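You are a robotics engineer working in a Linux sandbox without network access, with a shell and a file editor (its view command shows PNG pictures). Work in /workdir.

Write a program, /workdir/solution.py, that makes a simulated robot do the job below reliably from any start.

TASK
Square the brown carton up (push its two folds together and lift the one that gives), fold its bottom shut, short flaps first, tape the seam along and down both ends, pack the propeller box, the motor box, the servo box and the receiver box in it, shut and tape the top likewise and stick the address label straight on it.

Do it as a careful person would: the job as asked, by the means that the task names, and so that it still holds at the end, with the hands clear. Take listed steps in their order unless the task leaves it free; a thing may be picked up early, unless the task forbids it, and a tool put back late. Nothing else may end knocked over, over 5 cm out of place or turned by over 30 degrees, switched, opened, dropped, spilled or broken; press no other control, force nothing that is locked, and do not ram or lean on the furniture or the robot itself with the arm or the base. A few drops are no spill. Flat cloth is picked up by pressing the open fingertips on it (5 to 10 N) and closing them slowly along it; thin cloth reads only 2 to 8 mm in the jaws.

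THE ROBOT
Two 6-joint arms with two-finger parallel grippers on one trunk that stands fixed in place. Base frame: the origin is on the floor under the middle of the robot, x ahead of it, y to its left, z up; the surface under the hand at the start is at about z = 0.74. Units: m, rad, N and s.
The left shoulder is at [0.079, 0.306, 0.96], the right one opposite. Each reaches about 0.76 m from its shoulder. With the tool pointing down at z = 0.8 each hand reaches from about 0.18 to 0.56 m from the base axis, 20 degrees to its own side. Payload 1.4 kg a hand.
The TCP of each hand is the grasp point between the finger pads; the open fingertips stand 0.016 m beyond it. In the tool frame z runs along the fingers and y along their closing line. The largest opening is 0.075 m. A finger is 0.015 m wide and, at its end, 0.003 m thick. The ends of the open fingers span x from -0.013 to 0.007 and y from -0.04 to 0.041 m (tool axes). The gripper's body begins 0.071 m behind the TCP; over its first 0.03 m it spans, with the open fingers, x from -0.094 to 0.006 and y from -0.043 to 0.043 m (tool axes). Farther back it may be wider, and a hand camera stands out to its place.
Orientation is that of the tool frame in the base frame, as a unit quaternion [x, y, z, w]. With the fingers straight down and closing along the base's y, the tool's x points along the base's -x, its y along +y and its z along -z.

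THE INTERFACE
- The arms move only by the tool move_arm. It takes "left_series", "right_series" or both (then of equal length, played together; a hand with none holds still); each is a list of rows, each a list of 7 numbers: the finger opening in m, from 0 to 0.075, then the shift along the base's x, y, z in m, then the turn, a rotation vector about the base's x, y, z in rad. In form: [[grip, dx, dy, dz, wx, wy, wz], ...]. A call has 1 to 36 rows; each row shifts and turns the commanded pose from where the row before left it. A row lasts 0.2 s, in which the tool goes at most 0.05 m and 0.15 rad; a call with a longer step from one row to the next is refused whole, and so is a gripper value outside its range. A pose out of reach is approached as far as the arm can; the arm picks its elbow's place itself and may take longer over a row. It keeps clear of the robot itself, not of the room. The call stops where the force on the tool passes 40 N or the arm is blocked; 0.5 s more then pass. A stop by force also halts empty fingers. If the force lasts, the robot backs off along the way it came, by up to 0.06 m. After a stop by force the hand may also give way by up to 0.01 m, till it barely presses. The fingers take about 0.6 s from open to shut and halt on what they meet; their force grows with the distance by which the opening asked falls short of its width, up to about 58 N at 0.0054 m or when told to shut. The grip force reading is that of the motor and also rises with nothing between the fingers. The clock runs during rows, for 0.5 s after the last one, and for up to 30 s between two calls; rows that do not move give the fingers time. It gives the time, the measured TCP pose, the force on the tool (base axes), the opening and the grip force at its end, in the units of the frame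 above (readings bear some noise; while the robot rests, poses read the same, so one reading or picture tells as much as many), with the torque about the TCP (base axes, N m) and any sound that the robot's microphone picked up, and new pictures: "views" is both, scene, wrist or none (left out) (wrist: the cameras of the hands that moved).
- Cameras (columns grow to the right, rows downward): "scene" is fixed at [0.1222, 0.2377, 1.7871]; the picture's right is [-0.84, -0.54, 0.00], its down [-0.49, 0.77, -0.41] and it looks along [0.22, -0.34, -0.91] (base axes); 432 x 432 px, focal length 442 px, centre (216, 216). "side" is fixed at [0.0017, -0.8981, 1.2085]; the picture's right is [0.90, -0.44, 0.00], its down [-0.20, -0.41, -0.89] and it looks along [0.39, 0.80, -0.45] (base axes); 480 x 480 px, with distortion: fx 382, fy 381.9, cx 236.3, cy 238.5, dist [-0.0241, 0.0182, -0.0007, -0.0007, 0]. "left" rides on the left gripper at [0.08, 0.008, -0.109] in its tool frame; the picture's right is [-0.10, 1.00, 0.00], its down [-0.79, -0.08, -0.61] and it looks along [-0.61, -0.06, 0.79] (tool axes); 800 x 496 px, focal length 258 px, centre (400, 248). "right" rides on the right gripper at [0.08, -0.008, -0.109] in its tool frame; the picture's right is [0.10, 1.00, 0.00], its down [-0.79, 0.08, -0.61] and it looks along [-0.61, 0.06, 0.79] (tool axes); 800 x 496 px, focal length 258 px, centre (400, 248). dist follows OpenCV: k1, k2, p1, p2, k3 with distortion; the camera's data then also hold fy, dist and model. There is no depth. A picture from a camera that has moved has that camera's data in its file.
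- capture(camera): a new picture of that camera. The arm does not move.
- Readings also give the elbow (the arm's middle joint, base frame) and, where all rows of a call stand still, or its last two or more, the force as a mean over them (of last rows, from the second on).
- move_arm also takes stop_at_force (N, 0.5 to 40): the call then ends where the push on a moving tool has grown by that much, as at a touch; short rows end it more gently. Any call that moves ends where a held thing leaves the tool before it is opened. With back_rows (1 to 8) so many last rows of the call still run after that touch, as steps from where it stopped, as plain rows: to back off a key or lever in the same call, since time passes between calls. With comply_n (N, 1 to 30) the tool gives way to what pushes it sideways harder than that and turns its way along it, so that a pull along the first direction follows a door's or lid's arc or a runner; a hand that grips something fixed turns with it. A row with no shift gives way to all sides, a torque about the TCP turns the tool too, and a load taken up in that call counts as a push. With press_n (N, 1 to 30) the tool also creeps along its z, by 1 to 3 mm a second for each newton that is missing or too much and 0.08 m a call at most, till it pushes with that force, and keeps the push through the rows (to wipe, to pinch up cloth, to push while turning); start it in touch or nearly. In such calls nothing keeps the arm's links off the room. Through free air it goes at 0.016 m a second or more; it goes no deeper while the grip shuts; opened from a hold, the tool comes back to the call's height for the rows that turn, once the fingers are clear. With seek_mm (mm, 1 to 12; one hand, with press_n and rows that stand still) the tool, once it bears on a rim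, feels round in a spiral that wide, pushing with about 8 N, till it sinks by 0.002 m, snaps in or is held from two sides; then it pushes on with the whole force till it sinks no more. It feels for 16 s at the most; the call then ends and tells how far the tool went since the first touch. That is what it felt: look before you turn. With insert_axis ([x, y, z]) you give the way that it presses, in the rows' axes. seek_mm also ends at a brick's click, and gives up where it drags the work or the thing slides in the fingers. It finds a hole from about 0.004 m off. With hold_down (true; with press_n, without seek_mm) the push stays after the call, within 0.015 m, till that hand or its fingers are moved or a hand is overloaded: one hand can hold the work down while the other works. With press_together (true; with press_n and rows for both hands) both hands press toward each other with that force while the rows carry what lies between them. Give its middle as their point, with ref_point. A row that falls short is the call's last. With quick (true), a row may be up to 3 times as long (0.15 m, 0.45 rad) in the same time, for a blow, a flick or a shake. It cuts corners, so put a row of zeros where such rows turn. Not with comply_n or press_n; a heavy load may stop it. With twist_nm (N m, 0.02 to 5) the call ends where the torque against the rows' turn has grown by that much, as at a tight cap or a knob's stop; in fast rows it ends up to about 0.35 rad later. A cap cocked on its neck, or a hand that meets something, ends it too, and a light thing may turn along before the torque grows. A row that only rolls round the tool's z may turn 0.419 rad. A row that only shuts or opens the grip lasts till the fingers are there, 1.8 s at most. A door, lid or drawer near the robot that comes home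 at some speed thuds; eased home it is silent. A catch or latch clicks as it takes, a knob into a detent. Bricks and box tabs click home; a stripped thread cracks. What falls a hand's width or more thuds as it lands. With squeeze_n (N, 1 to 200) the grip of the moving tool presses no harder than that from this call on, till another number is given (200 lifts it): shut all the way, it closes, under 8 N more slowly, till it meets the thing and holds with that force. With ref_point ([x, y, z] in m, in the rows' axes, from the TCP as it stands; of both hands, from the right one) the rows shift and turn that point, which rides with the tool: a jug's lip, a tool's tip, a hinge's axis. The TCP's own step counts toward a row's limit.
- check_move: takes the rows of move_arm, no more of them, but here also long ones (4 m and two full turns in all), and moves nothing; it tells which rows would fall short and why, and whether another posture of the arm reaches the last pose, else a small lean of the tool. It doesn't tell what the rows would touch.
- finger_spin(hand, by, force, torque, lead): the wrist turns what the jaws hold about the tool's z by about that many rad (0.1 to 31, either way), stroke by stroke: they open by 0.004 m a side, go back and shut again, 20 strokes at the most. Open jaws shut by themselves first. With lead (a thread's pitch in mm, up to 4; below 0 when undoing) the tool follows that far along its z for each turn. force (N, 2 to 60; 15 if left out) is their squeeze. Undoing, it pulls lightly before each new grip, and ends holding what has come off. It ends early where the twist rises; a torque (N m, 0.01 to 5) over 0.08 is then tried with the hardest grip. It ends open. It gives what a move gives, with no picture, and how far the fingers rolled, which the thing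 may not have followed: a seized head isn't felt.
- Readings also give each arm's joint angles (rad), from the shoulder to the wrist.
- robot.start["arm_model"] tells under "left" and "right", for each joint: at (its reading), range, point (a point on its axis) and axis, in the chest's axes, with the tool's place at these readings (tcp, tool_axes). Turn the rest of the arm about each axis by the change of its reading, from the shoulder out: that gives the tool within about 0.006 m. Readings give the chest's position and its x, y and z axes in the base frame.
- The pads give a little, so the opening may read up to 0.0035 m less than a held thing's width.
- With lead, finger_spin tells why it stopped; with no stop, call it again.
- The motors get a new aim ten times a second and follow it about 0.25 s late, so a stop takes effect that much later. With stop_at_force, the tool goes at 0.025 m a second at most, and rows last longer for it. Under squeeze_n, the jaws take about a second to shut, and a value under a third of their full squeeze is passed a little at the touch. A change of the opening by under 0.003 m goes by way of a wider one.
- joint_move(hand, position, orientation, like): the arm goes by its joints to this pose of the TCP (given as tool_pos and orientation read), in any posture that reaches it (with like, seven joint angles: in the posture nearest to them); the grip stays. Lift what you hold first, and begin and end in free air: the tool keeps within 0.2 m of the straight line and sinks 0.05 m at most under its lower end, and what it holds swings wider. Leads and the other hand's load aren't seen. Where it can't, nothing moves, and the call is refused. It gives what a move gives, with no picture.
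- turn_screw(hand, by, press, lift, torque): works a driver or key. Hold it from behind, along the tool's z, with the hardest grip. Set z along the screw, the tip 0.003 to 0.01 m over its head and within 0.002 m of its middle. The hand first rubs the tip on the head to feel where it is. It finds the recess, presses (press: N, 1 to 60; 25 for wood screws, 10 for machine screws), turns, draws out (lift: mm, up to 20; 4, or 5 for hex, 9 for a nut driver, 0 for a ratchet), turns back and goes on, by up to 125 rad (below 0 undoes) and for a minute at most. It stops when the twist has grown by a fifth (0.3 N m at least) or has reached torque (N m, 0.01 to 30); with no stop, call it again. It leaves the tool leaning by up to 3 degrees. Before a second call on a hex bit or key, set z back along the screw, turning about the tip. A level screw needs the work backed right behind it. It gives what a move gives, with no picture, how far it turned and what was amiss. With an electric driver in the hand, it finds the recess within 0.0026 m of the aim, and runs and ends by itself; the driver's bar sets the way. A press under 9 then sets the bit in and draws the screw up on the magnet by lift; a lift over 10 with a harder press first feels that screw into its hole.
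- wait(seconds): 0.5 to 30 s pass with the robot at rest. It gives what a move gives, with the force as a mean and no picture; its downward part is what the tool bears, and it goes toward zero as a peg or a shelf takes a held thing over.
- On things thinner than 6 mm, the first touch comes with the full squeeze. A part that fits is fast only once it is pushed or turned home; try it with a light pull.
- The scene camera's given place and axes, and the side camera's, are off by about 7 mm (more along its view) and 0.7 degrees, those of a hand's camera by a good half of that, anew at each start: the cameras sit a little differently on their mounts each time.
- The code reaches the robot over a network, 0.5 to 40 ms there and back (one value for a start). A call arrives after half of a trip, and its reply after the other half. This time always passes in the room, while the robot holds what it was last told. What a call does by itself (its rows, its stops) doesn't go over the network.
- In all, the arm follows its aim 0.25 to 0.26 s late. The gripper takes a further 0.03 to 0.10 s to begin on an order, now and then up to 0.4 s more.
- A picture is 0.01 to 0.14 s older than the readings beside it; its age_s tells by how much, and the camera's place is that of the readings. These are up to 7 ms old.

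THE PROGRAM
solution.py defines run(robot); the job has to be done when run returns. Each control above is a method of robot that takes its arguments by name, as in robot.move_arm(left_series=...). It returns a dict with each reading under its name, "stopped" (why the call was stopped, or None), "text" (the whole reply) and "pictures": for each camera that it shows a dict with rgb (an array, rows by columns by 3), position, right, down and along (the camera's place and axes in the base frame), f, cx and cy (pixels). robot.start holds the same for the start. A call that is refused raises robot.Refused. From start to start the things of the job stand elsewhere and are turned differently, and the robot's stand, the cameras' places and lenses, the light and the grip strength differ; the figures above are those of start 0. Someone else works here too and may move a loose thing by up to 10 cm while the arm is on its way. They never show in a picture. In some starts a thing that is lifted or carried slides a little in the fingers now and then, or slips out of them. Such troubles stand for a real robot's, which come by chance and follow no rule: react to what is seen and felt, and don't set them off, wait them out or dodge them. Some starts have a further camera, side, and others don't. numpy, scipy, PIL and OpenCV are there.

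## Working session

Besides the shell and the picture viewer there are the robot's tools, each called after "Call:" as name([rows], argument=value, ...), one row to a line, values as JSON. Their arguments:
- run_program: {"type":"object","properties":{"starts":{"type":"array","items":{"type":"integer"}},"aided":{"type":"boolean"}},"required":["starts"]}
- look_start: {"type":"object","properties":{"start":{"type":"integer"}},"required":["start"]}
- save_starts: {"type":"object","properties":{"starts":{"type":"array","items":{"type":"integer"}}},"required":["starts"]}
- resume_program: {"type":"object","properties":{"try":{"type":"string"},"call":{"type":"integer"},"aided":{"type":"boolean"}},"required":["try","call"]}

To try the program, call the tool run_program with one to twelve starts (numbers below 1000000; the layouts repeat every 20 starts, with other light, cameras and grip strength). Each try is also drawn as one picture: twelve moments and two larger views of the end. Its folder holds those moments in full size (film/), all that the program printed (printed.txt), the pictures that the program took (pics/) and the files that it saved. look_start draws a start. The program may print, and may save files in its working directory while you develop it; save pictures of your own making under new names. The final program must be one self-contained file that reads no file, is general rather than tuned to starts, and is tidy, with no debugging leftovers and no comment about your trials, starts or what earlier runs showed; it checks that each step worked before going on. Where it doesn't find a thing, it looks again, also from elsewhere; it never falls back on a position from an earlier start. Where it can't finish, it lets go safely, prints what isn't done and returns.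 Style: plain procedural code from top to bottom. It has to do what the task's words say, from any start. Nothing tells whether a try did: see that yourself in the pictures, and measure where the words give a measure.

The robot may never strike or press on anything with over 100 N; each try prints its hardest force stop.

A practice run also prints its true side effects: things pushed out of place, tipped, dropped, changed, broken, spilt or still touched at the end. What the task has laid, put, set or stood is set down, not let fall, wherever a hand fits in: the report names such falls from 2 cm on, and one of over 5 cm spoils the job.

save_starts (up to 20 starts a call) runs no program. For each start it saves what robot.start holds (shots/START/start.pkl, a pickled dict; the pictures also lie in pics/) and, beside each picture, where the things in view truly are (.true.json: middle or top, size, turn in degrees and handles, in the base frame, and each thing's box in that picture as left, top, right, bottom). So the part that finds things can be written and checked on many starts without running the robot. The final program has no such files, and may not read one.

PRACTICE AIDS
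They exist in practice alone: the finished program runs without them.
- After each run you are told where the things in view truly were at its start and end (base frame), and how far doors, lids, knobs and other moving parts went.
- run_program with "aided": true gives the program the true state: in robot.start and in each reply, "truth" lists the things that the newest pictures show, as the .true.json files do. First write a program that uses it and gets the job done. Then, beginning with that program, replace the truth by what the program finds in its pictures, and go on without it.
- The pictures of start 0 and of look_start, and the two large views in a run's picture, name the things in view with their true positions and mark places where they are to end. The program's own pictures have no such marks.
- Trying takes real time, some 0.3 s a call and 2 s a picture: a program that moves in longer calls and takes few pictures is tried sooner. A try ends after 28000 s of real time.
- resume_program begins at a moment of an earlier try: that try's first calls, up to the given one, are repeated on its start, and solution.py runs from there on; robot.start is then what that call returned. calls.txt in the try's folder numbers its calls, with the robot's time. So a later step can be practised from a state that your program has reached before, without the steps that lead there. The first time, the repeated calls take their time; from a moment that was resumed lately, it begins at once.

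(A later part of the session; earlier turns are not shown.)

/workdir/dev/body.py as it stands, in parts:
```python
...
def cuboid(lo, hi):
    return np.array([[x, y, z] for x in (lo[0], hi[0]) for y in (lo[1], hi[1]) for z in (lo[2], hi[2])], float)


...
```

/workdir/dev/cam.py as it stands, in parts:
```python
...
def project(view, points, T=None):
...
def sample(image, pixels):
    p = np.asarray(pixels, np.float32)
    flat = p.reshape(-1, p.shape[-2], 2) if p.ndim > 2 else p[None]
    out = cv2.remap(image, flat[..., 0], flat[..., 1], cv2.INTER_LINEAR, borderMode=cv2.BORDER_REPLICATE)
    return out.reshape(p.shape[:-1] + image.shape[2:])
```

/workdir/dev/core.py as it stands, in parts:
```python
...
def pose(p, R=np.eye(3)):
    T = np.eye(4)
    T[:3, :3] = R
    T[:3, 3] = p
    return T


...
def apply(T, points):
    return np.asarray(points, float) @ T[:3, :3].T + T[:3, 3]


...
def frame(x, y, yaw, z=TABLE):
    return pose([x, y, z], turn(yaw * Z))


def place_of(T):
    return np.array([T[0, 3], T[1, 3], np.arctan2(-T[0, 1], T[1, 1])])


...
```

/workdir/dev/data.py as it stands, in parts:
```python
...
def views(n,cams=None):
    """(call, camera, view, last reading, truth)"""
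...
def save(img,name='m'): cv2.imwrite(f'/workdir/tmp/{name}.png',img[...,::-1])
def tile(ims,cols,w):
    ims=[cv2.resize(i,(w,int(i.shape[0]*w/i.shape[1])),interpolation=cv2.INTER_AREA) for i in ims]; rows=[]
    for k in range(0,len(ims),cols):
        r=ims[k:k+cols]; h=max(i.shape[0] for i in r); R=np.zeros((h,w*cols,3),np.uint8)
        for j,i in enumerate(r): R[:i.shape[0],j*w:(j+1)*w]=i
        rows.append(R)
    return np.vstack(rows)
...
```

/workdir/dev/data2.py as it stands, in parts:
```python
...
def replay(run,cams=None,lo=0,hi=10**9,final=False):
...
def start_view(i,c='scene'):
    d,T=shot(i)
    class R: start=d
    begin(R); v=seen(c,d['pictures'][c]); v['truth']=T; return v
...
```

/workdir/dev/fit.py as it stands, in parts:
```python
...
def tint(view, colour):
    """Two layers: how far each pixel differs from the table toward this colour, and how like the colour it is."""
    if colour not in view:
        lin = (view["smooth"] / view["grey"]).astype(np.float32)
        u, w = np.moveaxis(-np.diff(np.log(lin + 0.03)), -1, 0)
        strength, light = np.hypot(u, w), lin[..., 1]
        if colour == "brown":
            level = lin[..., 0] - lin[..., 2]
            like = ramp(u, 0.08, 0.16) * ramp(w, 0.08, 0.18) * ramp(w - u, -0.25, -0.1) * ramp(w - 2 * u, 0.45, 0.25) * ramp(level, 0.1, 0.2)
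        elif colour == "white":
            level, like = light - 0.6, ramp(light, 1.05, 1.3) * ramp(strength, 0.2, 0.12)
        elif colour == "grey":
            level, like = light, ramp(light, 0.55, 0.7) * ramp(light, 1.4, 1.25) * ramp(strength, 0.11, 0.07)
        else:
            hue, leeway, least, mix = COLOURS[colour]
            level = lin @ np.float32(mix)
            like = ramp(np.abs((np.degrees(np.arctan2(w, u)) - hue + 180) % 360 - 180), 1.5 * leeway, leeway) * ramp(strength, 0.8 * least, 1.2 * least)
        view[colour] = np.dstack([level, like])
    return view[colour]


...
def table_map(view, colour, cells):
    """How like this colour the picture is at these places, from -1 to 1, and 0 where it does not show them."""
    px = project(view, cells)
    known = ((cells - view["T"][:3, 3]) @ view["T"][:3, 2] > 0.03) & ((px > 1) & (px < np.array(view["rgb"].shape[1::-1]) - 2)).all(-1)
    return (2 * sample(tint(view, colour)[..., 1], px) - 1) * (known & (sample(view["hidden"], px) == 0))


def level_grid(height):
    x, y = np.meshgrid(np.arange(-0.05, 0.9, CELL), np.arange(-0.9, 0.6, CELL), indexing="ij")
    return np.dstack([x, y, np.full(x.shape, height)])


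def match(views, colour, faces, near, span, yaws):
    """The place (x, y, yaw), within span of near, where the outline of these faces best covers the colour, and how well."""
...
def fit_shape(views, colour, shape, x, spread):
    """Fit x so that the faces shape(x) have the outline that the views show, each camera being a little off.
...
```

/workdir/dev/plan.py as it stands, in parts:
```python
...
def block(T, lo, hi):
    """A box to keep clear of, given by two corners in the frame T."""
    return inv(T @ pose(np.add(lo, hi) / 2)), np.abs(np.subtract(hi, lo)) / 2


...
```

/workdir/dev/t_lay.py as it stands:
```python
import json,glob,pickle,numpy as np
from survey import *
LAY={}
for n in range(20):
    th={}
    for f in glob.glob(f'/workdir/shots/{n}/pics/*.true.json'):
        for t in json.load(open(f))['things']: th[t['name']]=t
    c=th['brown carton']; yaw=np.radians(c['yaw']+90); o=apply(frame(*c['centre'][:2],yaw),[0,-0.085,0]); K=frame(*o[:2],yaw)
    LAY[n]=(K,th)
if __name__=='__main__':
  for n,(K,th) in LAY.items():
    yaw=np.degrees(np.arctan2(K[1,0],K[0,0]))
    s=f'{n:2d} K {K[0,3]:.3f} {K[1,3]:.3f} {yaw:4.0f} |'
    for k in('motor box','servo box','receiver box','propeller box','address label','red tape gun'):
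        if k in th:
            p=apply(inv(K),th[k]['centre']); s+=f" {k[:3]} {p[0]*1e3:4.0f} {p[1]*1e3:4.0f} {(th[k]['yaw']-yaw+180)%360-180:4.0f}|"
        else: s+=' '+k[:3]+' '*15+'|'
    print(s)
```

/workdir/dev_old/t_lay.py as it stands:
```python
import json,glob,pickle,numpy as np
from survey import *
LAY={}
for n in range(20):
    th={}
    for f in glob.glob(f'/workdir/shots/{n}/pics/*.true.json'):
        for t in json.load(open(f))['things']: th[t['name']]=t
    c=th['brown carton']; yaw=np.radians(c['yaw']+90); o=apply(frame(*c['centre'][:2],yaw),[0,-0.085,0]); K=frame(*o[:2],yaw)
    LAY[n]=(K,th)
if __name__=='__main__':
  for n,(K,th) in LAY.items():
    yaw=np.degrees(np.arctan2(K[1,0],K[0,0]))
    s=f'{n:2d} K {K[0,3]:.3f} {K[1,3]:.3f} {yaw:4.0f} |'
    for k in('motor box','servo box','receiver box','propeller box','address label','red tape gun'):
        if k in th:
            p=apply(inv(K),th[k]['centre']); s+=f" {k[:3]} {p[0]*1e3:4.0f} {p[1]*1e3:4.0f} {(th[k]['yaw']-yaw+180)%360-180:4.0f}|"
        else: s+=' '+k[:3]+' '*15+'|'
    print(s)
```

```bash
cd /workdir/dev; cat > see.py <<'E'
from plan import *

BOXES = {"propeller box": ("yellow", (0.14, 0.036, 0.034)), "motor box": ("red", (0.052, 0.052, 0.04)),
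         "servo box": ("blue", (0.066, 0.042, 0.036)), "receiver box": ("green", (0.072, 0.044, 0.026))}
ROLL, ROLLER, HANDLE = np.array([0.033, 0.0096, 0]), np.array([0.138, -0.0525, 0]), -0.0178
GUN_HEIGHT, LABEL_HEIGHT = 0.029, 0.075
END = LONG / 2 + BOARD
SIDES = (-X, X, Y, -Y)


def box_corners(size):
    return np.multiply(size, (-0.5, -0.5, 0)), np.multiply(size, (0.5, 0.5, 1))


def box_faces(lo, hi):
    return cuboid(lo, hi)[[[0, 1, 3, 2], [4, 5, 7, 6], [0, 1, 5, 4], [2, 3, 7, 6], [0, 2, 6, 4], [1, 3, 7, 5]]]


def gun_faces():
    """The red parts of the gun, its handle and hub. x runs along the handle toward the roll, z up from the lying gun's middle."""
    hub = ROLL + 0.025 * Z
    rim = [hub + rot(Z, a) @ (0.0357 * X) for a in range(0, 361, 15)]
    return np.vstack([box_faces((-0.1535, HANDLE - 0.0098, -0.013), (-0.026, HANDLE + 0.0098, 0.013)), [[hub, *rim[k:k + 3]] for k in range(0, 24, 2)]])


def label_faces():
    """The label round its middle. x runs away from the tab that stands out of the feeder."""
    return np.array([[[-0.057, -0.038, 0], [0.057, -0.038, 0], [0.057, 0.038, 0], [-0.057, 0.038, 0]]])


def thing_blocks(name, T, size=None):
    """What a thing takes up when it lies on the table at T."""
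    if name in BOXES:
        return [block(T, *box_corners(size))]
    if name == "label":
        return [block(T, (-0.034, -0.06, 0), (0.088, 0.06, LABEL_HEIGHT)), block(T, (-0.057, -0.038, LABEL_HEIGHT - 0.002), (0, 0.038, LABEL_HEIGHT))]
    return [block(T, (-0.022, -0.045, 0), (0.087, 0.064, 0.058)), block(T, (0.06, -0.066, 0), (0.153, 0, 0.056)),
            block(T, (-0.154, HANDLE - 0.011, 0), (-0.02, HANDLE + 0.011, 0.046))]


def note(name, T, size=None):
    S["things"][name] = T, size
    S["world"][name] = thing_blocks(name, T, size)


def spot(name, views, near, span):
    """Look for a thing on the table in these views, within span of near. Notes it and tells whether it is there."""
    if name in BOXES:
        colour, (a, b, c) = BOXES[name]
        shapes = [(box_faces(*box_corners(size)), size) for size in ((a, b, c), (a, c, b), (b, c, a)) if size[2] < 0.08]
        yaws = range(0, 180, 15)
    elif name == "label":
        colour, shapes, yaws = "white", [(label_faces() + LABEL_HEIGHT * Z, None)], range(-80, 81, 10)
    else:
        colour, shapes, yaws = "red", [(gun_faces() + GUN_HEIGHT * Z, None)], range(0, 360, 10)
    found = []
    for faces, size in shapes:
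        place = match(views, colour, faces, near, span, np.radians(yaws))[0]
        place, score = match(views, colour, faces, place, 0.03, np.radians(yaws))
        place, share = fit_shape(views, colour, lambda x: apply(frame(*x), faces), place, [0.02, 0.02, 0.3])
        DBG[0]("spot", name, place, score, share)
        if score > 0.35 and share > 0.55:
            found.append((share - 0.08 * len(found), frame(*place), size))
        if share > 0.8:
            break
    if found:
        note(name, *max(found, key=lambda f: f[0])[1:])
    return bool(found)


def carton_faces(x, lying):
    """The opened carton's walls and flaps. x holds its place, its shear, and the angles of its upper and its lower flaps.

    The flaps come in the order near, far, left, right. A lying carton has its upper flaps away from the robot."""
    faces = []
    for n, upper, lower in zip(SIDES, x[4:8], x[8:12]):
        middle, edge = n * (WIDE / 2 + BOARD, END, 0), np.abs(n[[1, 0, 2]]) * (WIDE / 2 + BOARD, END, 0)
        faces.append([middle + s * edge + z * HIGH / 2 * Z for s, z in ((-1, -1), (1, -1), (1, 1), (-1, 1))])
        for s, angle in ((1, upper), (-1, lower)):
            root, out = middle + s * (HIGH / 2 + BOARD * np.sin(angle) * abs(n[0])) * Z, FLAP * (s * np.cos(angle) * Z - np.sin(angle) * n)
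            faces.append([root - 0.96 * edge, root + 0.96 * edge, root + 0.96 * edge + out, root - 0.96 * edge + out])
    faces = np.array(faces) @ np.array([[np.cos(x[3]), np.sin(x[3]), 0], Y, Z])
    middle = WIDE / 2 * np.cos(x[3]) + BOARD if lying else rim_height(x) - HIGH / 2
    return apply(frame(*x[:3]) @ pose(middle * Z, rot(Y, 90 * lying)), faces)


def rim_height(x):
    return HIGH + (BOARD if x[8] > 0.8 else FLAP)


def expect(place=None, shear=None, upper=None, lower=None, lying=None):
    """Change what is known of the carton (angles in degrees), and what it takes up."""
    x = S["carton"]
    for part, value in ((x[3:4], shear), (x[4:8], upper), (x[8:], lower)):
        part[:] = part if value is None else np.radians(value)
    x[:3] = x[:3] if place is None else place
    S["lying"] = S["lying"] if lying is None else lying
    S["world"]["carton"] = [block(pose(q.mean(0), aim(np.cross(q[1] - q[0], q[3] - q[0]), q[1] - q[0])), -half, half)
                            for q in carton_faces(x, S["lying"]) for half in [np.r_[np.linalg.norm(q[[1, 3]] - q[0], axis=1), BOARD] / 2]]


def fit_carton(views, x, lying, shear, flaps):
    """Fit the carton to these views, beginning at x; its shear and upper flaps may be that many degrees off. Gives x and the share found."""
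    taped = np.abs(x[4:] - np.pi / 2) < 0.1
    spread = np.r_[0.03, 0.03, 0.2, np.radians(np.r_[shear, np.where(taped, 0.3, [flaps] * 4 + [2] * 4)])]
    best = fit_shape(views, "brown", lambda x: carton_faces(x, lying), x, spread)
    if best[1] < 0.75:
        faces = carton_faces(np.r_[0, 0, 0, x[3:]], lying) - TABLE * Z
        place = match(views[:1], "brown", faces, x[:3], 0.15, x[2] + np.radians(np.arange(-42, 43, 6)))[0]
        best = max(best, fit_shape(views, "brown", lambda x: carton_faces(x, lying), np.r_[place, x[3:]], spread), key=lambda f: f[1])
    return best
E
cat > t_see.py <<'E'
from data2 import *
from see import *
import time
NAMES={'label':'address label','gun':'red tape gun',**{n:n for n in BOXES}}
for i in map(int,sys.argv[1:]) if len(__import__('sys').argv)>1 else range(20):
    V=[start_view(i,'scene')]; S['things']={}
    for h in HANDS:
        try: V.append(start_view(i,h))
        except Exception as e: pass
    S['things']={}; out=f'{i:2d}'; t0=time.time()
    for n,tn in NAMES.items():
        log=[]; DBG[0]=lambda *a: log.append(a)
        ok=spot(n,V[:1],np.array([0.4,-0.1,0]),1); t=V[0]['truth'].get(tn); a=max(log,key=lambda a:a[4])
        if t: 
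            per={'label':180,'gun':360,'motor box':90}.get(n,180); dy=(np.degrees(a[2][2])-t['yaw']-90*(n=='label')+per/2)%per-per/2
            out+=f" |{n[:3]} {'+' if ok else '-'}{len(log)} {np.linalg.norm(a[2][:2]-t['centre'][:2])*1e3:3.0f} {dy:3.0f} {a[3]:.2f} {a[4]:.2f}"
        else: out+=f" |{n[:3]} {'+' if ok else '-'}{len(log)}   ?   ? {a[3]:.2f} {a[4]:.2f}"
    print(out,'%.1fs'%(time.time()-t0))
E
sed -i '1i import sys' t_see.py; python3 t_see.py
```

```text
 0 |lab +1  18   0 0.81 0.86 |gun -1   ?   ? 0.37 0.20 |pro +1  22  -1 0.68 0.91 |mot +1  16  -0 0.80 0.90 |ser +1  17  -5 0.76 0.95 |rec +3  21  -2 0.74 0.78 4.0s
 1 |lab +1   7   0 0.75 0.88 |gun +1  14   1 0.71 0.91 |pro +1   9   3 0.76 0.85 |mot -3 784 -33 0.70 0.54 |ser +1   6  -1 0.75 0.89 |rec +1   6   0 0.70 0.95 4.2s
 2 |lab +1   5   0 0.74 0.86 |gun -1   ?   ? 0.34 0.93 |pro +1   5  -1 0.63 0.89 |mot +3   9  -0 0.81 0.79 |ser +1   7  -5 0.77 0.94 |rec +1   7   4 0.76 0.87 3.7s
 3 |lab +1   4   0 0.77 0.89 |gun +1   ?   ? 0.40 0.95 |pro +1   7  -0 0.77 0.93 |mot +1 675 -38 0.71 0.83 |ser +1   8   2 0.75 0.89 |rec +1   4  -2 0.81 0.95 2.6s
 4 |lab +1   2  -0 0.73 0.91 |gun -1   ?   ? 0.35 0.13 |pro +1   3   0 0.36 0.86 |mot +1   3   1 0.89 0.95 |ser +1   4   2 0.82 0.92 |rec +1   3  -1 0.85 0.95 2.3s
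 5 |lab +1  23   1 0.81 0.85 |gun +1   ?   ? 0.60 0.76 |pro +1  34   1 0.76 0.96 |mot +1  28  -3 0.79 0.94 |ser +1  24  -1 0.78 0.95 |rec +1  26   2 0.73 0.94 2.3s
 6 |lab +1  15  -1 0.80 0.90 |gun +1  20  -0 0.46 0.96 |pro +1  18  -0 0.79 0.94 |mot +1  12   3 0.81 0.93 |ser -3  10  -2 0.34 0.80 |rec +1  13  -3 0.45 0.90 2.7s
 7 |lab +1   5   0 0.57 0.88 |gun +1   ?   ? 0.82 0.86 |pro +1   4   1 0.72 0.91 |mot +3  10  -1 0.68 0.79 |ser +1  11   3 0.75 0.88 |rec +1   8  -0 0.78 0.95 4.2s
 8 |lab +1   9  -0 0.73 0.93 |gun +1   ?   ? 0.55 0.86 |pro +2   7   1 0.36 0.89 |mot +2   6  -1 0.80 0.81 |ser +1   8   0 0.73 0.91 |rec +1   6  -1 0.74 0.83 4.1s
 9 |lab +1  12   1 0.71 0.89 |gun +1   ?   ? 0.44 0.87 |pro +2   9   1 0.43 0.80 |mot +1  10   1 0.87 0.94 |ser +1  11   0 0.80 0.95 |rec +1  11   1 0.79 0.95 3.4s
10 |lab +1   5  -0 0.75 0.89 |gun +1   5   0 0.77 0.98 |pro +1   4   1 0.74 0.91 |mot +2   6  -0 0.83 0.81 |ser +1   2  -2 0.83 0.81 |rec +1   0  -3 0.77 0.82 3.1s
11 |lab -1 428  19 0.47 0.23 |gun -1   ?   ? 0.38 0.29 |pro -2 323 -75 0.26 0.00 |mot +1   9  -3 0.75 0.95 |ser -3   9   3 0.27 0.83 |rec +3  12  -1 0.59 0.65 6.1s
12 |lab +1   7   0 0.80 0.89 |gun -1   ?   ? 0.35 0.21 |pro +1  10   1 0.78 0.96 |mot +1   8   0 0.80 0.95 |ser +1   8   0 0.74 0.95 |rec +1   9   1 0.72 0.95 3.3s
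13 |lab +1  17   0 0.68 0.92 |gun +1   ?   ? 0.82 0.95 |pro +1  15   2 0.61 0.85 |mot +3 627 -14 0.80 0.57 |ser +3  18   2 0.55 0.80 |rec -3 378 -37 0.29 0.00 6.1s
14 |lab +1  18  -0 0.83 0.89 |gun -1   ?   ? 0.37 0.17 |pro +1  14  -3 0.47 0.88 |mot +1  17  -2 0.82 0.92 |ser +1  18   0 0.81 0.94 |rec +1  18   3 0.81 0.94 3.4s
15 |lab +1  12  -1 0.70 0.91 |gun -1 696 177 0.38 0.27 |pro +1  19  -1 0.75 0.91 |mot +1  10  -0 0.84 0.95 |ser +1   9  -2 0.81 0.93 |rec +1   9  -0 0.80 0.94 3.4s
16 |lab +1   7   0 0.76 0.93 |gun +1   ?   ? 0.45 0.81 |pro +1   6   1 0.60 0.92 |mot +3   6  -6 0.84 0.80 |ser +1   8   0 0.75 0.96 |rec +1   8  -0 0.80 0.95 3.7s
17 |lab +1   9  -0 0.75 0.83 |gun -1   ?   ? 0.37 0.22 |pro +1   4  -1 0.59 0.83 |mot +1  11   2 0.86 0.95 |ser +1  12  -1 0.83 0.91 |rec +1   8  -1 0.79 0.95 2.5s
18 |lab +1  12  -0 0.71 0.86 |gun -1 530 131 0.32 0.14 |pro +2   9   2 0.76 0.74 |mot +1  10   1 0.80 0.95 |ser +2  10  -0 0.81 0.94 |rec +1  11   1 0.78 0.93 3.1s
19 |lab +1   4   0 0.76 0.86 |gun -1   ?   ? 0.38 0.25 |pro +1   4   1 0.73 0.90 |mot +1   2   5 0.81 0.94 |ser +1   4  -1 0.80 0.95 |rec +1   5   3 0.83 0.92 2.5s
```

```bash
cd /workdir; for r in 016 017 018 019 020; do echo "--- $r"; sed -n 5,32p runs/${r}_start2/solution.py | grep -v "^    lean\|^    P=\|^    outer\|^    at=\|^    H=" | cut -c1-220; grep -v "^#\|pics" runs/${r}_start2/log.txt | cut -c1-150 | head -24; done 2>&1 | head -190
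```

```text
--- 016
    boot(robot,'008',43); K=frame(*S['place']); c,a=K[:3,0],K[:3,1]
    RL=lean(-32); g=0.045
    go('right',shifted(aimed('right'),0.05*Z)); go('right',at(P(-0.216,0.03),lean(30),outer),grip=g)
    G={'left':tip(P(0.209,0.002),RL),'right':at(P(-0.216,0.006),lean(30),outer)}
    go_both([G['left']],[G['right']],speed=0.05); lead=settle(G,0.001)
    def both(d,F):
        s=np.interp(d,[14,70],[0,0.1]); lam=np.interp(d,[30,80],[30,40]); e=np.interp(d,[45,90],[0.005,0.026])
        t=np.radians(d); sl=np.radians(max(d,90-lam))
        p=P(-0.036-s-0.17*np.cos(t)+e*np.cos(sl),0.004+0.17*np.sin(t)-e*np.sin(sl))
        return bearing('left',shifted(tip(P(0.207-s,0.002+0.002*(d>14)),RL),lead['left']),-F*a-2*Z*(d<15)),bearing('right',shifted(at(p,lean(lam),outer),lead['right']),F*a+(d>2)*1*Z,outer)
    for seq in ([(2,4)],[(2,20),(5,20),(8,20)],[(12,12),(20,6),(30,4)],[(45,3),(60,2)],[(75,2),(90,1)]):
        go_both(*zip(*[both(*p) for p in seq]),speed=0.05,spin=0.2); st(seq[-1]); snap('side')
        if seq[-1][0]==8 and thing('brown carton left wall')['now']<5: return
    s=0.1
    def top(d,F,up=0):
        t=np.radians(d); lam=(180-d)/2-5
        return bearing('right',at(P(-0.035-s-0.17*np.cos(t)+np.interp(d,[90,150],[0.033,0.031]),0.004+0.17*np.sin(t)+up),lean(lam),inner),-F*Z,inner)
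    go('right',top(90,8),speed=0.04); st('pressed'); snap('side')
    go('left',tip(P(0.235-s,0.02),RL),tip(P(0.29-s,0.1),RL),tip(P(0.33,0.2),lean(-10)),speed=0.1); st('left away'); mark('held')
    for most in (120,140,150):
        go('right',*[top(d,np.interp(d,[100,130],[8,3])) for d in np.linspace(90,most,7)],speed=0.08); st(('bent',most)); snap('side')
        go('right',*[top(d,np.interp(d,[100,130],[8,3])) for d in np.linspace(most,90,7)],speed=0.08); st('back')
    go('right',top(90,0),top(90,0,0.05),speed=0.05); st('free'); snap('side'); mark('free')
resumed; off by [array([-0.3,  0.1,  0.5]), array([0. , 0.1, 0. ])]
       (2, 4) wall 2.0 [0.401, -0.039, 0.742] -103.0 0 [  0 204   2] [  -1 -187   15] 
       (8, 20) wall 2.0 [0.402, -0.04, 0.747] -103.0 2 [  1 199   3] [   0 -181   31] 
--- 017
    boot(robot,'008',43); K=frame(*S['place']); c,a=K[:3,0],K[:3,1]
    RL=lean(-32); g=0.045
    go('right',shifted(aimed('right'),0.05*Z)); go('right',at(P(-0.216,0.03),lean(30),outer),grip=g)
    mid=np.array([-0.0025,0,0.016])
    for z in (0.008,0.004,0.002,0,-0.002,-0.004,-0.006,-0.009,-0.004,0,0.004):
        go_both([tip(P(0.214,z),RL)],[at(P(-0.216,z),lean(30),outer)],speed=0.05); print(z,H())
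    G={'left':tip(P(0.209,0.0025),RL),'right':at(P(-0.214,0.009),lean(30),outer)}
    go_both([G['left']],[G['right']],speed=0.05); lead=settle(G,0.001)
    def both(d,F):
        s=np.interp(d,[14,70],[0,0.1]); lam=np.interp(d,[30,80],[30,40]); e=np.interp(d,[45,90],[0.001,0.026])
        t=np.radians(d); sl=np.radians(max(d,90-lam))
        p=P(-0.036-s-0.17*np.cos(t)+e*np.cos(sl),0.0038+0.17*np.sin(t)-e*np.sin(sl))
        return bearing('left',shifted(tip(P(0.207-s,0.0025+0.002*(d>14)),RL),lead['left']),-F*a-2*Z*(d<15)),bearing('right',shifted(at(p,lean(lam),outer),lead['right']),F*a+(d>2)*1*Z,outer)
    for seq in ([(2,4)],[(2,20),(5,20),(8,20)],[(12,12),(20,6),(30,4)],[(45,3),(60,2)],[(75,2),(90,1)]):
        go_both(*zip(*[both(*p) for p in seq]),speed=0.05,spin=0.2); st(seq[-1]); print(H()); snap('side')
        if seq[-1][0]==8 and thing('brown carton left wall')['now']<5: return
    s=0.1
    def top(d,F,up=0):
        t=np.radians(d); lam=(180-d)/2-5
        return bearing('right',at(P(-0.035-s-0.17*np.cos(t)+np.interp(d,[90,150],[0.033,0.031]),0.004+0.17*np.sin(t)+up),lean(lam),inner),-F*Z,inner)
    go('right',top(90,8),speed=0.04); st('pressed'); snap('side')
    go('left',tip(P(0.235-s,0.02),RL),tip(P(0.29-s,0.1),RL),tip(P(0.33,0.2),lean(-10)),speed=0.1); st('left away'); mark('held')
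    for most in (120,140,150):
resumed; off by [array([-0.3,  0.1,  0.5]), array([0. , 0.1, 0. ])]
0.008 [array([ -1.4, 215.4,   3.8]), array([  -1.2, -216.3,    9.2])]
0.004 [array([ -2.3, 215.3,   3.1]), array([  -0.5, -216.7,    5.5])]
0.002 [array([ -1.8, 215.6,   2.1]), array([   0.1, -216.3,    3.6])]
0 [array([ -1.4, 215.1,   1.1]), array([  -0.1, -216.6,    1.5])]
-0.002 [array([ -1.6, 215.7,  -1. ]), array([   0.2, -216. ,    0.1])]
-0.004 [array([ -1.6, 215.2,  -2.6]), array([   0.3, -215.8,   -1.2])]
-0.006 [array([ -1.7, 215.2,  -2.8]), array([   0.2, -215.7,   -1.6])]
-0.009 [array([ -2.3, 213.4,  -3.5]), array([   0.1, -215. ,   -2. ])]
-0.004 [array([ -2. , 213.3,  -2.5]), array([   0.7, -215.3,   -1.3])]
0 [array([ -1.7, 213.3,  -1.9]), array([   0.1, -215.3,   -0.2])]
0.004 [array([ -0.5, 212.9,   1.2]), array([   1.2, -215.9,    2.2])]
       (2, 4) wall 2.0 [0.402, -0.035, 0.742] -103.0 0 [  5 205   5] [  -4 -184   23] 
[array([  5.1, 205.2,   4.8]), array([  -4.3, -203.1,   11.4])]
       (8, 20) wall 2.0 [0.403, -0.032, 0.742] -103.0 0 [  1 166  28] [  -9 -140   65] 
[array([  1. , 165.7,  27.7]), array([ -11.1, -156.6,   49.9])]
--- 018
    boot(robot,'008',43); K=frame(*S['place']); c,a=K[:3,0],K[:3,1]; S['robot'].quiet=True
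    RL=lean(-32); g=0.045
    go('right',shifted(aimed('right'),0.05*Z)); go('right',at(P(-0.216,0.03),lean(30),outer),grip=g)
    zl,zr=-0.0026,0.0002
    for hl,hr,F in ((0,0.003,16),(0,0.003,22),(0,0.003,28),(0.002,0.003,16),(0.002,0.003,22),(0,0.007,12),(0,0.007,16),(0,0.007,22)):
        y0=apply(inv(K),thing('brown carton')['centre'])[1]-0.085
        G={'left':tip(P(y0+0.209,zl+hl),RL),'right':at(P(y0-0.211,zr+hr),lean(30),outer)}
        go_both([G['left']],[G['right']],speed=0.05); settle(G,0.001)
        G={'left':shifted(G['left'],-0.002*a),'right':shifted(G['right'],0.004*a)}
        go_both([shifted(aimed('left'),-0.003*a)],[shifted(aimed('right'),0.005*a)],speed=0.03); print((hl,hr,F),H())
        lead={h:aimed(h)[:3,3]-G[h][:3,3] for h in HANDS}
        def both(up,F):
            return bearing('left',shifted(G['left'],lead['left']),-F*a-2*Z),bearing('right',shifted(G['right'],lead['right']+up*Z),F*a,outer)
        go_both(*zip(*[both(*p) for p in ((0,4),(0,F))]),speed=0.05,spin=0.2); print(H())
        go_both(*zip(*[both(*p) for p in ((0.012,F),)]),speed=0.03,spin=0.2); st(); print(H())
        opened=thing('brown carton left wall')['now']>3
        go_both(*zip(*[both(*p) for p in ((-0.002,F*(not opened)+4*opened),(0,0))]),speed=0.05,spin=0.2)
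        go_both([shifted(aimed('left'),0.006*a)],[shifted(aimed('right'),-0.008*a)],speed=0.05); st('after')
resumed; off by [array([-0.3,  0.1,  0.5]), array([0. , 0.1, 0. ])]
(0, 0.003, 16) [array([ -0.9, 208. ,  -2.2]), array([   0.6, -206. ,    2.3])]
[array([ -1. , 202. ,  -1.7]), array([   0.9, -200.9,    2.9])]
        wall 2.0 [0.401, -0.04, 0.748] -103.0 3 [ -1 201  -2] [  -2 -179   26] 
[array([ -0.5, 200.6,  -1.6]), array([  -1.9, -198.7,   14.4])]
       after wall 2.0 [0.402, -0.049, 0.749] -103.0 3 [  2 207  -3] [   2 -186   18] 
(0, 0.003, 22) [array([ -0.7, 198.4,  -2.4]), array([  -1.5, -216.7,    3. ])]
[array([ -0.6, 182.7,   0.8]), array([  -9.7, -202.9,    8.7])]
        wall 2.0 [0.394, -0.055, 0.753] -104.0 5 [ -1 183   1] [ -11 -183   32] 
[array([ -0.6, 182.7,   0.8]), array([ -11.9, -201.1,   19. ])]
       after wall 2.0 [0.397, -0.063, 0.75] -104.0 4 [  0 198  -3] [  -3 -197   21] 
(0, 0.003, 28) [array([ -0.4, 182. ,  -2.5]), array([  -0.8, -226.8,    3.7])]
[array([  2.3, 171. ,   1. ]), array([  -3.7, -233.1,    0.7])]
        wall 2.0 [0.394, -0.081, 0.763] -105.0 9 [  2 157   5] [  -9 -183   48] LT=-2
[array([  1.6, 156.6,   4.8]), array([ -11.4, -198.6,   31.7])]
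       after wall 2.0 [0.399, -0.093, 0.757] -104.0 7 [  2 181  -3] [   5 -203   32] LT=-1
(0.002, 0.003, 16) [array([  2. , 158.1,  -1.9]), array([  -0.4, -222.6,   17.8])]
[array([ -0.6, 162.7,  -2. ]), array([  -1.6, -206.9,   32.8])]
        wall 2.0 [0.402, -0.075, 0.762] -104.0 10 [ -1 163  -2] [   0 -188   57] LT=-1
[array([ -0.5, 162.6,  -2. ]), array([  -0.5, -206.3,   43.1])]
       after wall 2.0 [0.402, -0.076, 0.76] -104.0 9 [  0 169  -3] [   1 -195   46] LT=-1
(0.002, 0.003, 22) [array([ -1.6, 171.1,  -1.4]), array([  -2.8, -225.7,    4.7])]
[array([ -1. , 157.7,   5.8]), array([  -6. , -243.7,    0.7])]
        wall 2.0 [0.397, -0.081, 0.752] -107.0 5 [ -2 126  23] [ -15 -210   33] LT=-1
--- 019
    boot(robot,'008',43); K=frame(*S['place']); c,a=K[:3,0],K[:3,1]; S['robot'].quiet=True
    RL=lean(-32); g=0.0
    zl,zr=-0.0026,0.0002
    for hl,hr,F in ((0,0.008,10),(0,0.008,15),(0,0.008,20),(0.002,0.008,15),(0,0.006,20),(0,0.004,20),(0,0.004,27),(0.002,0.006,20),(0.002,0.004,27),(0,0.010,20)):
        y0=apply(inv(K),thing('brown carton')['centre'])[1]-0.085
        G={'left':tip(P(y0+0.211,zl+hl),RL),'right':at(P(y0-0.211,zr+hr),lean(30),outer)}
        go_both([G['left']],[G['right']],speed=0.05); settle(G,0.0008,3)
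        G={'left':shifted(G['left'],-0.003*a),'right':shifted(G['right'],0.003*a)}
        go_both([shifted(aimed('left'),-0.006*a)],[shifted(aimed('right'),0.006*a)],speed=0.03); print((hl,hr,F),H())
        lead={h:aimed(h)[:3,3]-G[h][:3,3] for h in HANDS}
        def both(up,F):
            return bearing('left',shifted(G['left'],lead['left']),-F*a-2*Z),bearing('right',shifted(G['right'],lead['right']+up*Z),F*a,outer)
        go_both(*zip(*[both(*p) for p in ((0,4),(0,F))]),speed=0.05,spin=0.2); print(H())
        go_both(*zip(*[both(*p) for p in ((0.012,F),)]),speed=0.03,spin=0.2); st()
        opened=thing('brown carton left wall')['now']>3
        go_both(*zip(*[both(*p) for p in ((0.006,10),(-0.002,8),(-0.002,0))]),speed=0.05,spin=0.2)
        go_both([shifted(aimed('left'),0.015*a)],[shifted(aimed('right'),-0.015*a)],speed=0.05); st('after')
resumed; off by [array([-0.3,  0.1,  0.5]), array([0. , 0.1, 0. ])]
(0, 0.008, 10) [array([ -0.4, 208.4,  -2.4]), array([  -1.8, -206.6,    7.6])]
[array([  0.1, 205. ,  -1.9]), array([  -4.2, -204.9,    8.3])]
        wall 2.0 [0.402, -0.037, 0.745] -103.0 1 [  0 205  -2] [  -3 -205   19] 
       after wall 2.0 [0.401, -0.037, 0.742] -103.0 0 [  2 218  -3] [   1 -220    8] 
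(0, 0.008, 15) [array([ -1.2, 209.1,  -2.5]), array([   0.3, -205.6,    7.9])]
[array([ -1.4, 205. ,  -1.9]), array([  -1.2, -202. ,    8.6])]
        wall 5.7 [0.402, -0.035, 0.742] -103.0 0 [ -1 205  -2] [   0 -201   19] 
       after wall 2.0 [0.402, -0.036, 0.742] -103.0 0 [  0 220  -3] [   3 -217    8] 
(0, 0.008, 20) [array([ -0.4, 211.9,  -2.6]), array([   0.6, -203.2,    8.3])]
[array([ -0.8, 206.6,  -1.8]), array([  -2.4, -197.9,    9.5])]
        wall 5.9 [0.402, -0.033, 0.742] -103.0 0 [ -1 206  -2] [   0 -198   21] 
       after wall 2.0 [0.402, -0.033, 0.742] -102.0 0 [  1 221  -3] [   4 -216    8] 
(0.002, 0.008, 15) [array([ -4. , 214.4,  -1.8]), array([   0.9, -200.5,    8.5])]
[array([ -4.2, 210.4,  -1.5]), array([  -0.1, -196.8,    9. ])]
        wall 5.6 [0.403, -0.03, 0.742] -102.0 0 [ -4 210  -1] [   0 -196   20] 
       after wall 2.0 [0.403, -0.03, 0.742] -102.0 0 [  1 228  -2] [   4 -213    8] 
(0, 0.006, 20) [array([ -1.1, 216.1,  -2.5]), array([   1.8, -198.5,    4.4])]
[array([ -1.7, 210.4,  -1.4]), array([   1.5, -193.4,    5.2])]
        wall 5.7 [0.404, -0.028, 0.742] -102.0 0 [ -2 210  -1] [   1 -193   16] 
       after wall 2.0 [0.404, -0.029, 0.742] -102.0 0 [  1 226  -3] [   4 -210    5] 
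(0, 0.004, 20) [array([ -1.3, 218.5,  -2.2]), array([   0.8, -196.2,    4.4])]
[array([ -1.1, 212.8,  -1.4]), array([   0.8, -191.2,    6.1])]
        wall 5.4 [0.405, -0.026, 0.742] -102.0 0 [ -1 213  -1] [   1 -191   16] 
--- 020
    boot(robot,'008',43); K=frame(*S['place']); c,a=K[:3,0],K[:3,1]; S['robot'].quiet=True
    RL=lean(-32); g=0.045
    go('right',shifted(aimed('right'),0.05*Z)); go('right',at(P(-0.216,0.03),lean(30),outer),grip=g)
    zl,zr=-0.0026,0.0002
    tests=((0,0.0075,18),(0,0.0055,24),(0,0.004,26),(0,0.0065,24))
    for hl,hr,F in tests:
        y0=apply(inv(K),thing('brown carton')['centre'])[1]-0.085
        G={'left':tip(P(y0+0.209,zl+hl),RL),'right':at(P(y0-0.213,zr+hr),lean(30),outer)}
        go_both([G['left']],[G['right']],speed=0.05); settle(G,0.0008,3)
        G={'left':shifted(G['left'],-0.002*a),'right':shifted(G['right'],0.005*a)}
        go_both([shifted(aimed('left'),-0.006*a)],[shifted(aimed('right'),0.007*a)],speed=0.03); print((hl,hr,F),H())
        lead={h:aimed(h)[:3,3]-G[h][:3,3] for h in HANDS}
        def both(up,F):
            return bearing('left',shifted(G['left'],lead['left']),-F*a-2*Z),bearing('right',shifted(G['right'],lead['right']+up*Z),F*a,outer)
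        go_both(*zip(*[both(*p) for p in ((0,4),(0,F))]),speed=0.05,spin=0.2); print(H())
        go_both(*zip(*[both(*p) for p in ((0.012,F),)]),speed=0.03,spin=0.2); st()
        opened=thing('brown carton left wall')['now']>3
        if (hl,hr,F)==tests[-1]: break
        go_both(*zip(*[both(*p) for p in ((0.006,10),(-0.002,8),(-0.002,0))]),speed=0.05,spin=0.2)
        go_both([shifted(aimed('left'),0.007*a)],[shifted(aimed('right'),-0.025*a)],speed=0.05); st('after')
    if not opened: return
    S['robot'].quiet=False
    def both(d,F):
resumed; off by [array([-0.3,  0.1,  0.5]), array([0. , 0.1, 0. ])]
(0, 0.0075, 18) [array([ -0.2, 206.5,  -2.5]), array([   1.7, -206.8,    6.9])]
[array([ -0.7, 200.6,  -1.7]), array([  -2.2, -202.2,    7.1])]
        wall 4.7 [0.401, -0.038, 0.742] -103.0 0 [ -1 200  -2] [  -1 -183   28] 
       after wall 2.0 [0.401, -0.039, 0.742] -103.0 0 [  1 209  -3] [   3 -210   16] 
(0, 0.0055, 24) [array([ -0.1, 206.5,  -2.4]), array([   0.2, -207.7,    5.4])]
[array([ -0.7, 200.1,  -1.4]), array([  -1.9, -200.1,    8.1])]
        wall 5.8 [0.401, -0.038, 0.742] -102.0 0 [ -1 200  -1] [  -1 -180   30] 
       after wall 2.0 [0.401, -0.038, 0.742] -102.0 0 [  0 210  -3] [   4 -210   16] 
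(0, 0.004, 26) [array([ -0.6, 209.3,  -2.8]), array([   0.8, -205.3,    3.8])]
[array([ -1.3, 201.9,  -1.4]), array([  -1. , -196.8,    8.1])]
        wall 5.7 [0.402, -0.035, 0.742] -102.0 0 [ -1 201  -1] [   0 -178   29] 
       after wall 2.0 [0.402, -0.036, 0.742] -102.0 0 [  0 212  -3] [   5 -209   14] 
(0, 0.0065, 24) [array([ -0.3, 211.5,  -2.7]), array([  -0.5, -202.4,    8. ])]
```

```bash
cd /workdir/dev; cat > t_tab.py <<'E'
from data2 import *
from see import *
from t_lay import LAY
ims=[]
def table_outline(views,place):
    cells=level_grid(TABLE)
    vote=sum(table_map(v,'grey',cells) for v in views)
    mask=cv2.morphologyEx((vote>0.3).astype(np.uint8),cv2.MORPH_OPEN,np.ones((5,5)))
    own=(np.abs(apply(inv(frame(*place)),cells)[...,:2])<(0.145,0.215)).all(-1)
    labels=cv2.connectedComponents(mask|own.astype(np.uint8))[1]
    return cv2.convexHull(cells[labels==labels[own][0]][:,:2].astype(np.float32)),vote
def show(V,place,i):
    H,vote=table_outline(V,place); cells=level_grid(TABLE)
    im=np.ascontiguousarray(sample(V[0]['rgb'],project(V[0],cells))); im[...,1]=np.where(vote>0.3,np.minimum(im[...,1]*1.0+40,255),im[...,1])
    im=cv2.resize(im,None,fx=2,fy=2); cv2.polylines(im,[((H[:,0,::-1]-[-0.9,-0.05])/CELL*2).astype(np.int32)],True,(255,0,0),1)
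    im=np.ascontiguousarray(im[::-1,::-1]); cv2.putText(im,str(i),(5,25),0,0.8,(255,255,0),2); ims.append(im)
for i in range(19):
    V=[start_view(i,'scene')]
    for h in HANDS:
        try: V.append(start_view(i,h))
        except Exception as e: pass
    show(V,place_of(LAY[i][0]),i)
show(list(replay(8,('scene','left','right'),1,40,True)),place_of(LAY[2][0]),'s2')
save(tile(ims,4,450))
E
python3 t_tab.py
```

```text
(no output)
```

View /workdir/tmp/m.png

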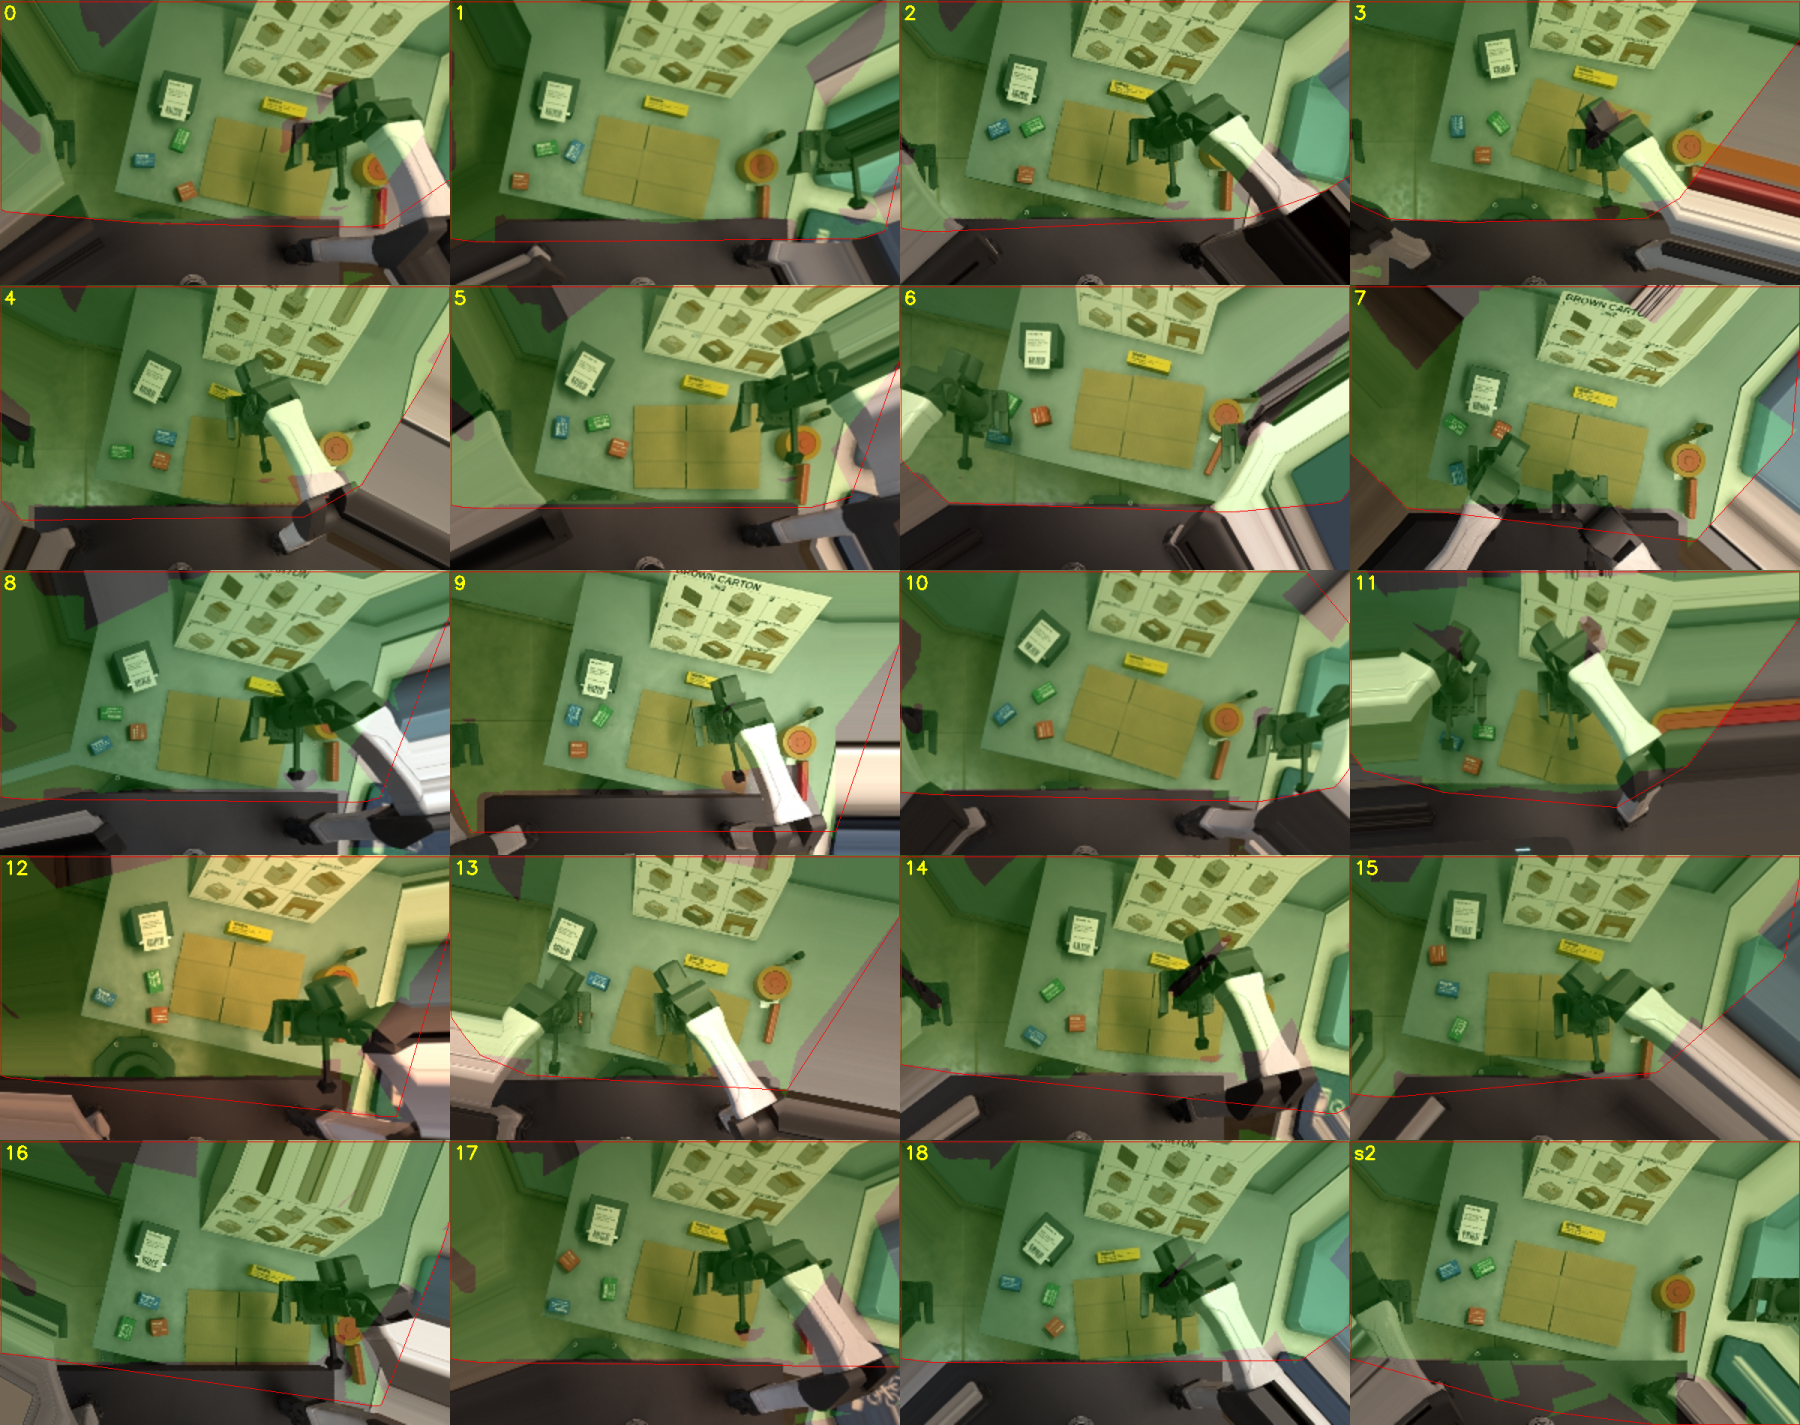

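```bash
cd /workdir/dev; sed -i 's/elif colour == "grey":/elif colour == "table":/' fit.py; sed -i "s/table_map(v,'grey'/table_map(v,'table'/" t_tab.py; python3 t_tab.py
```

```text
(no output)
```

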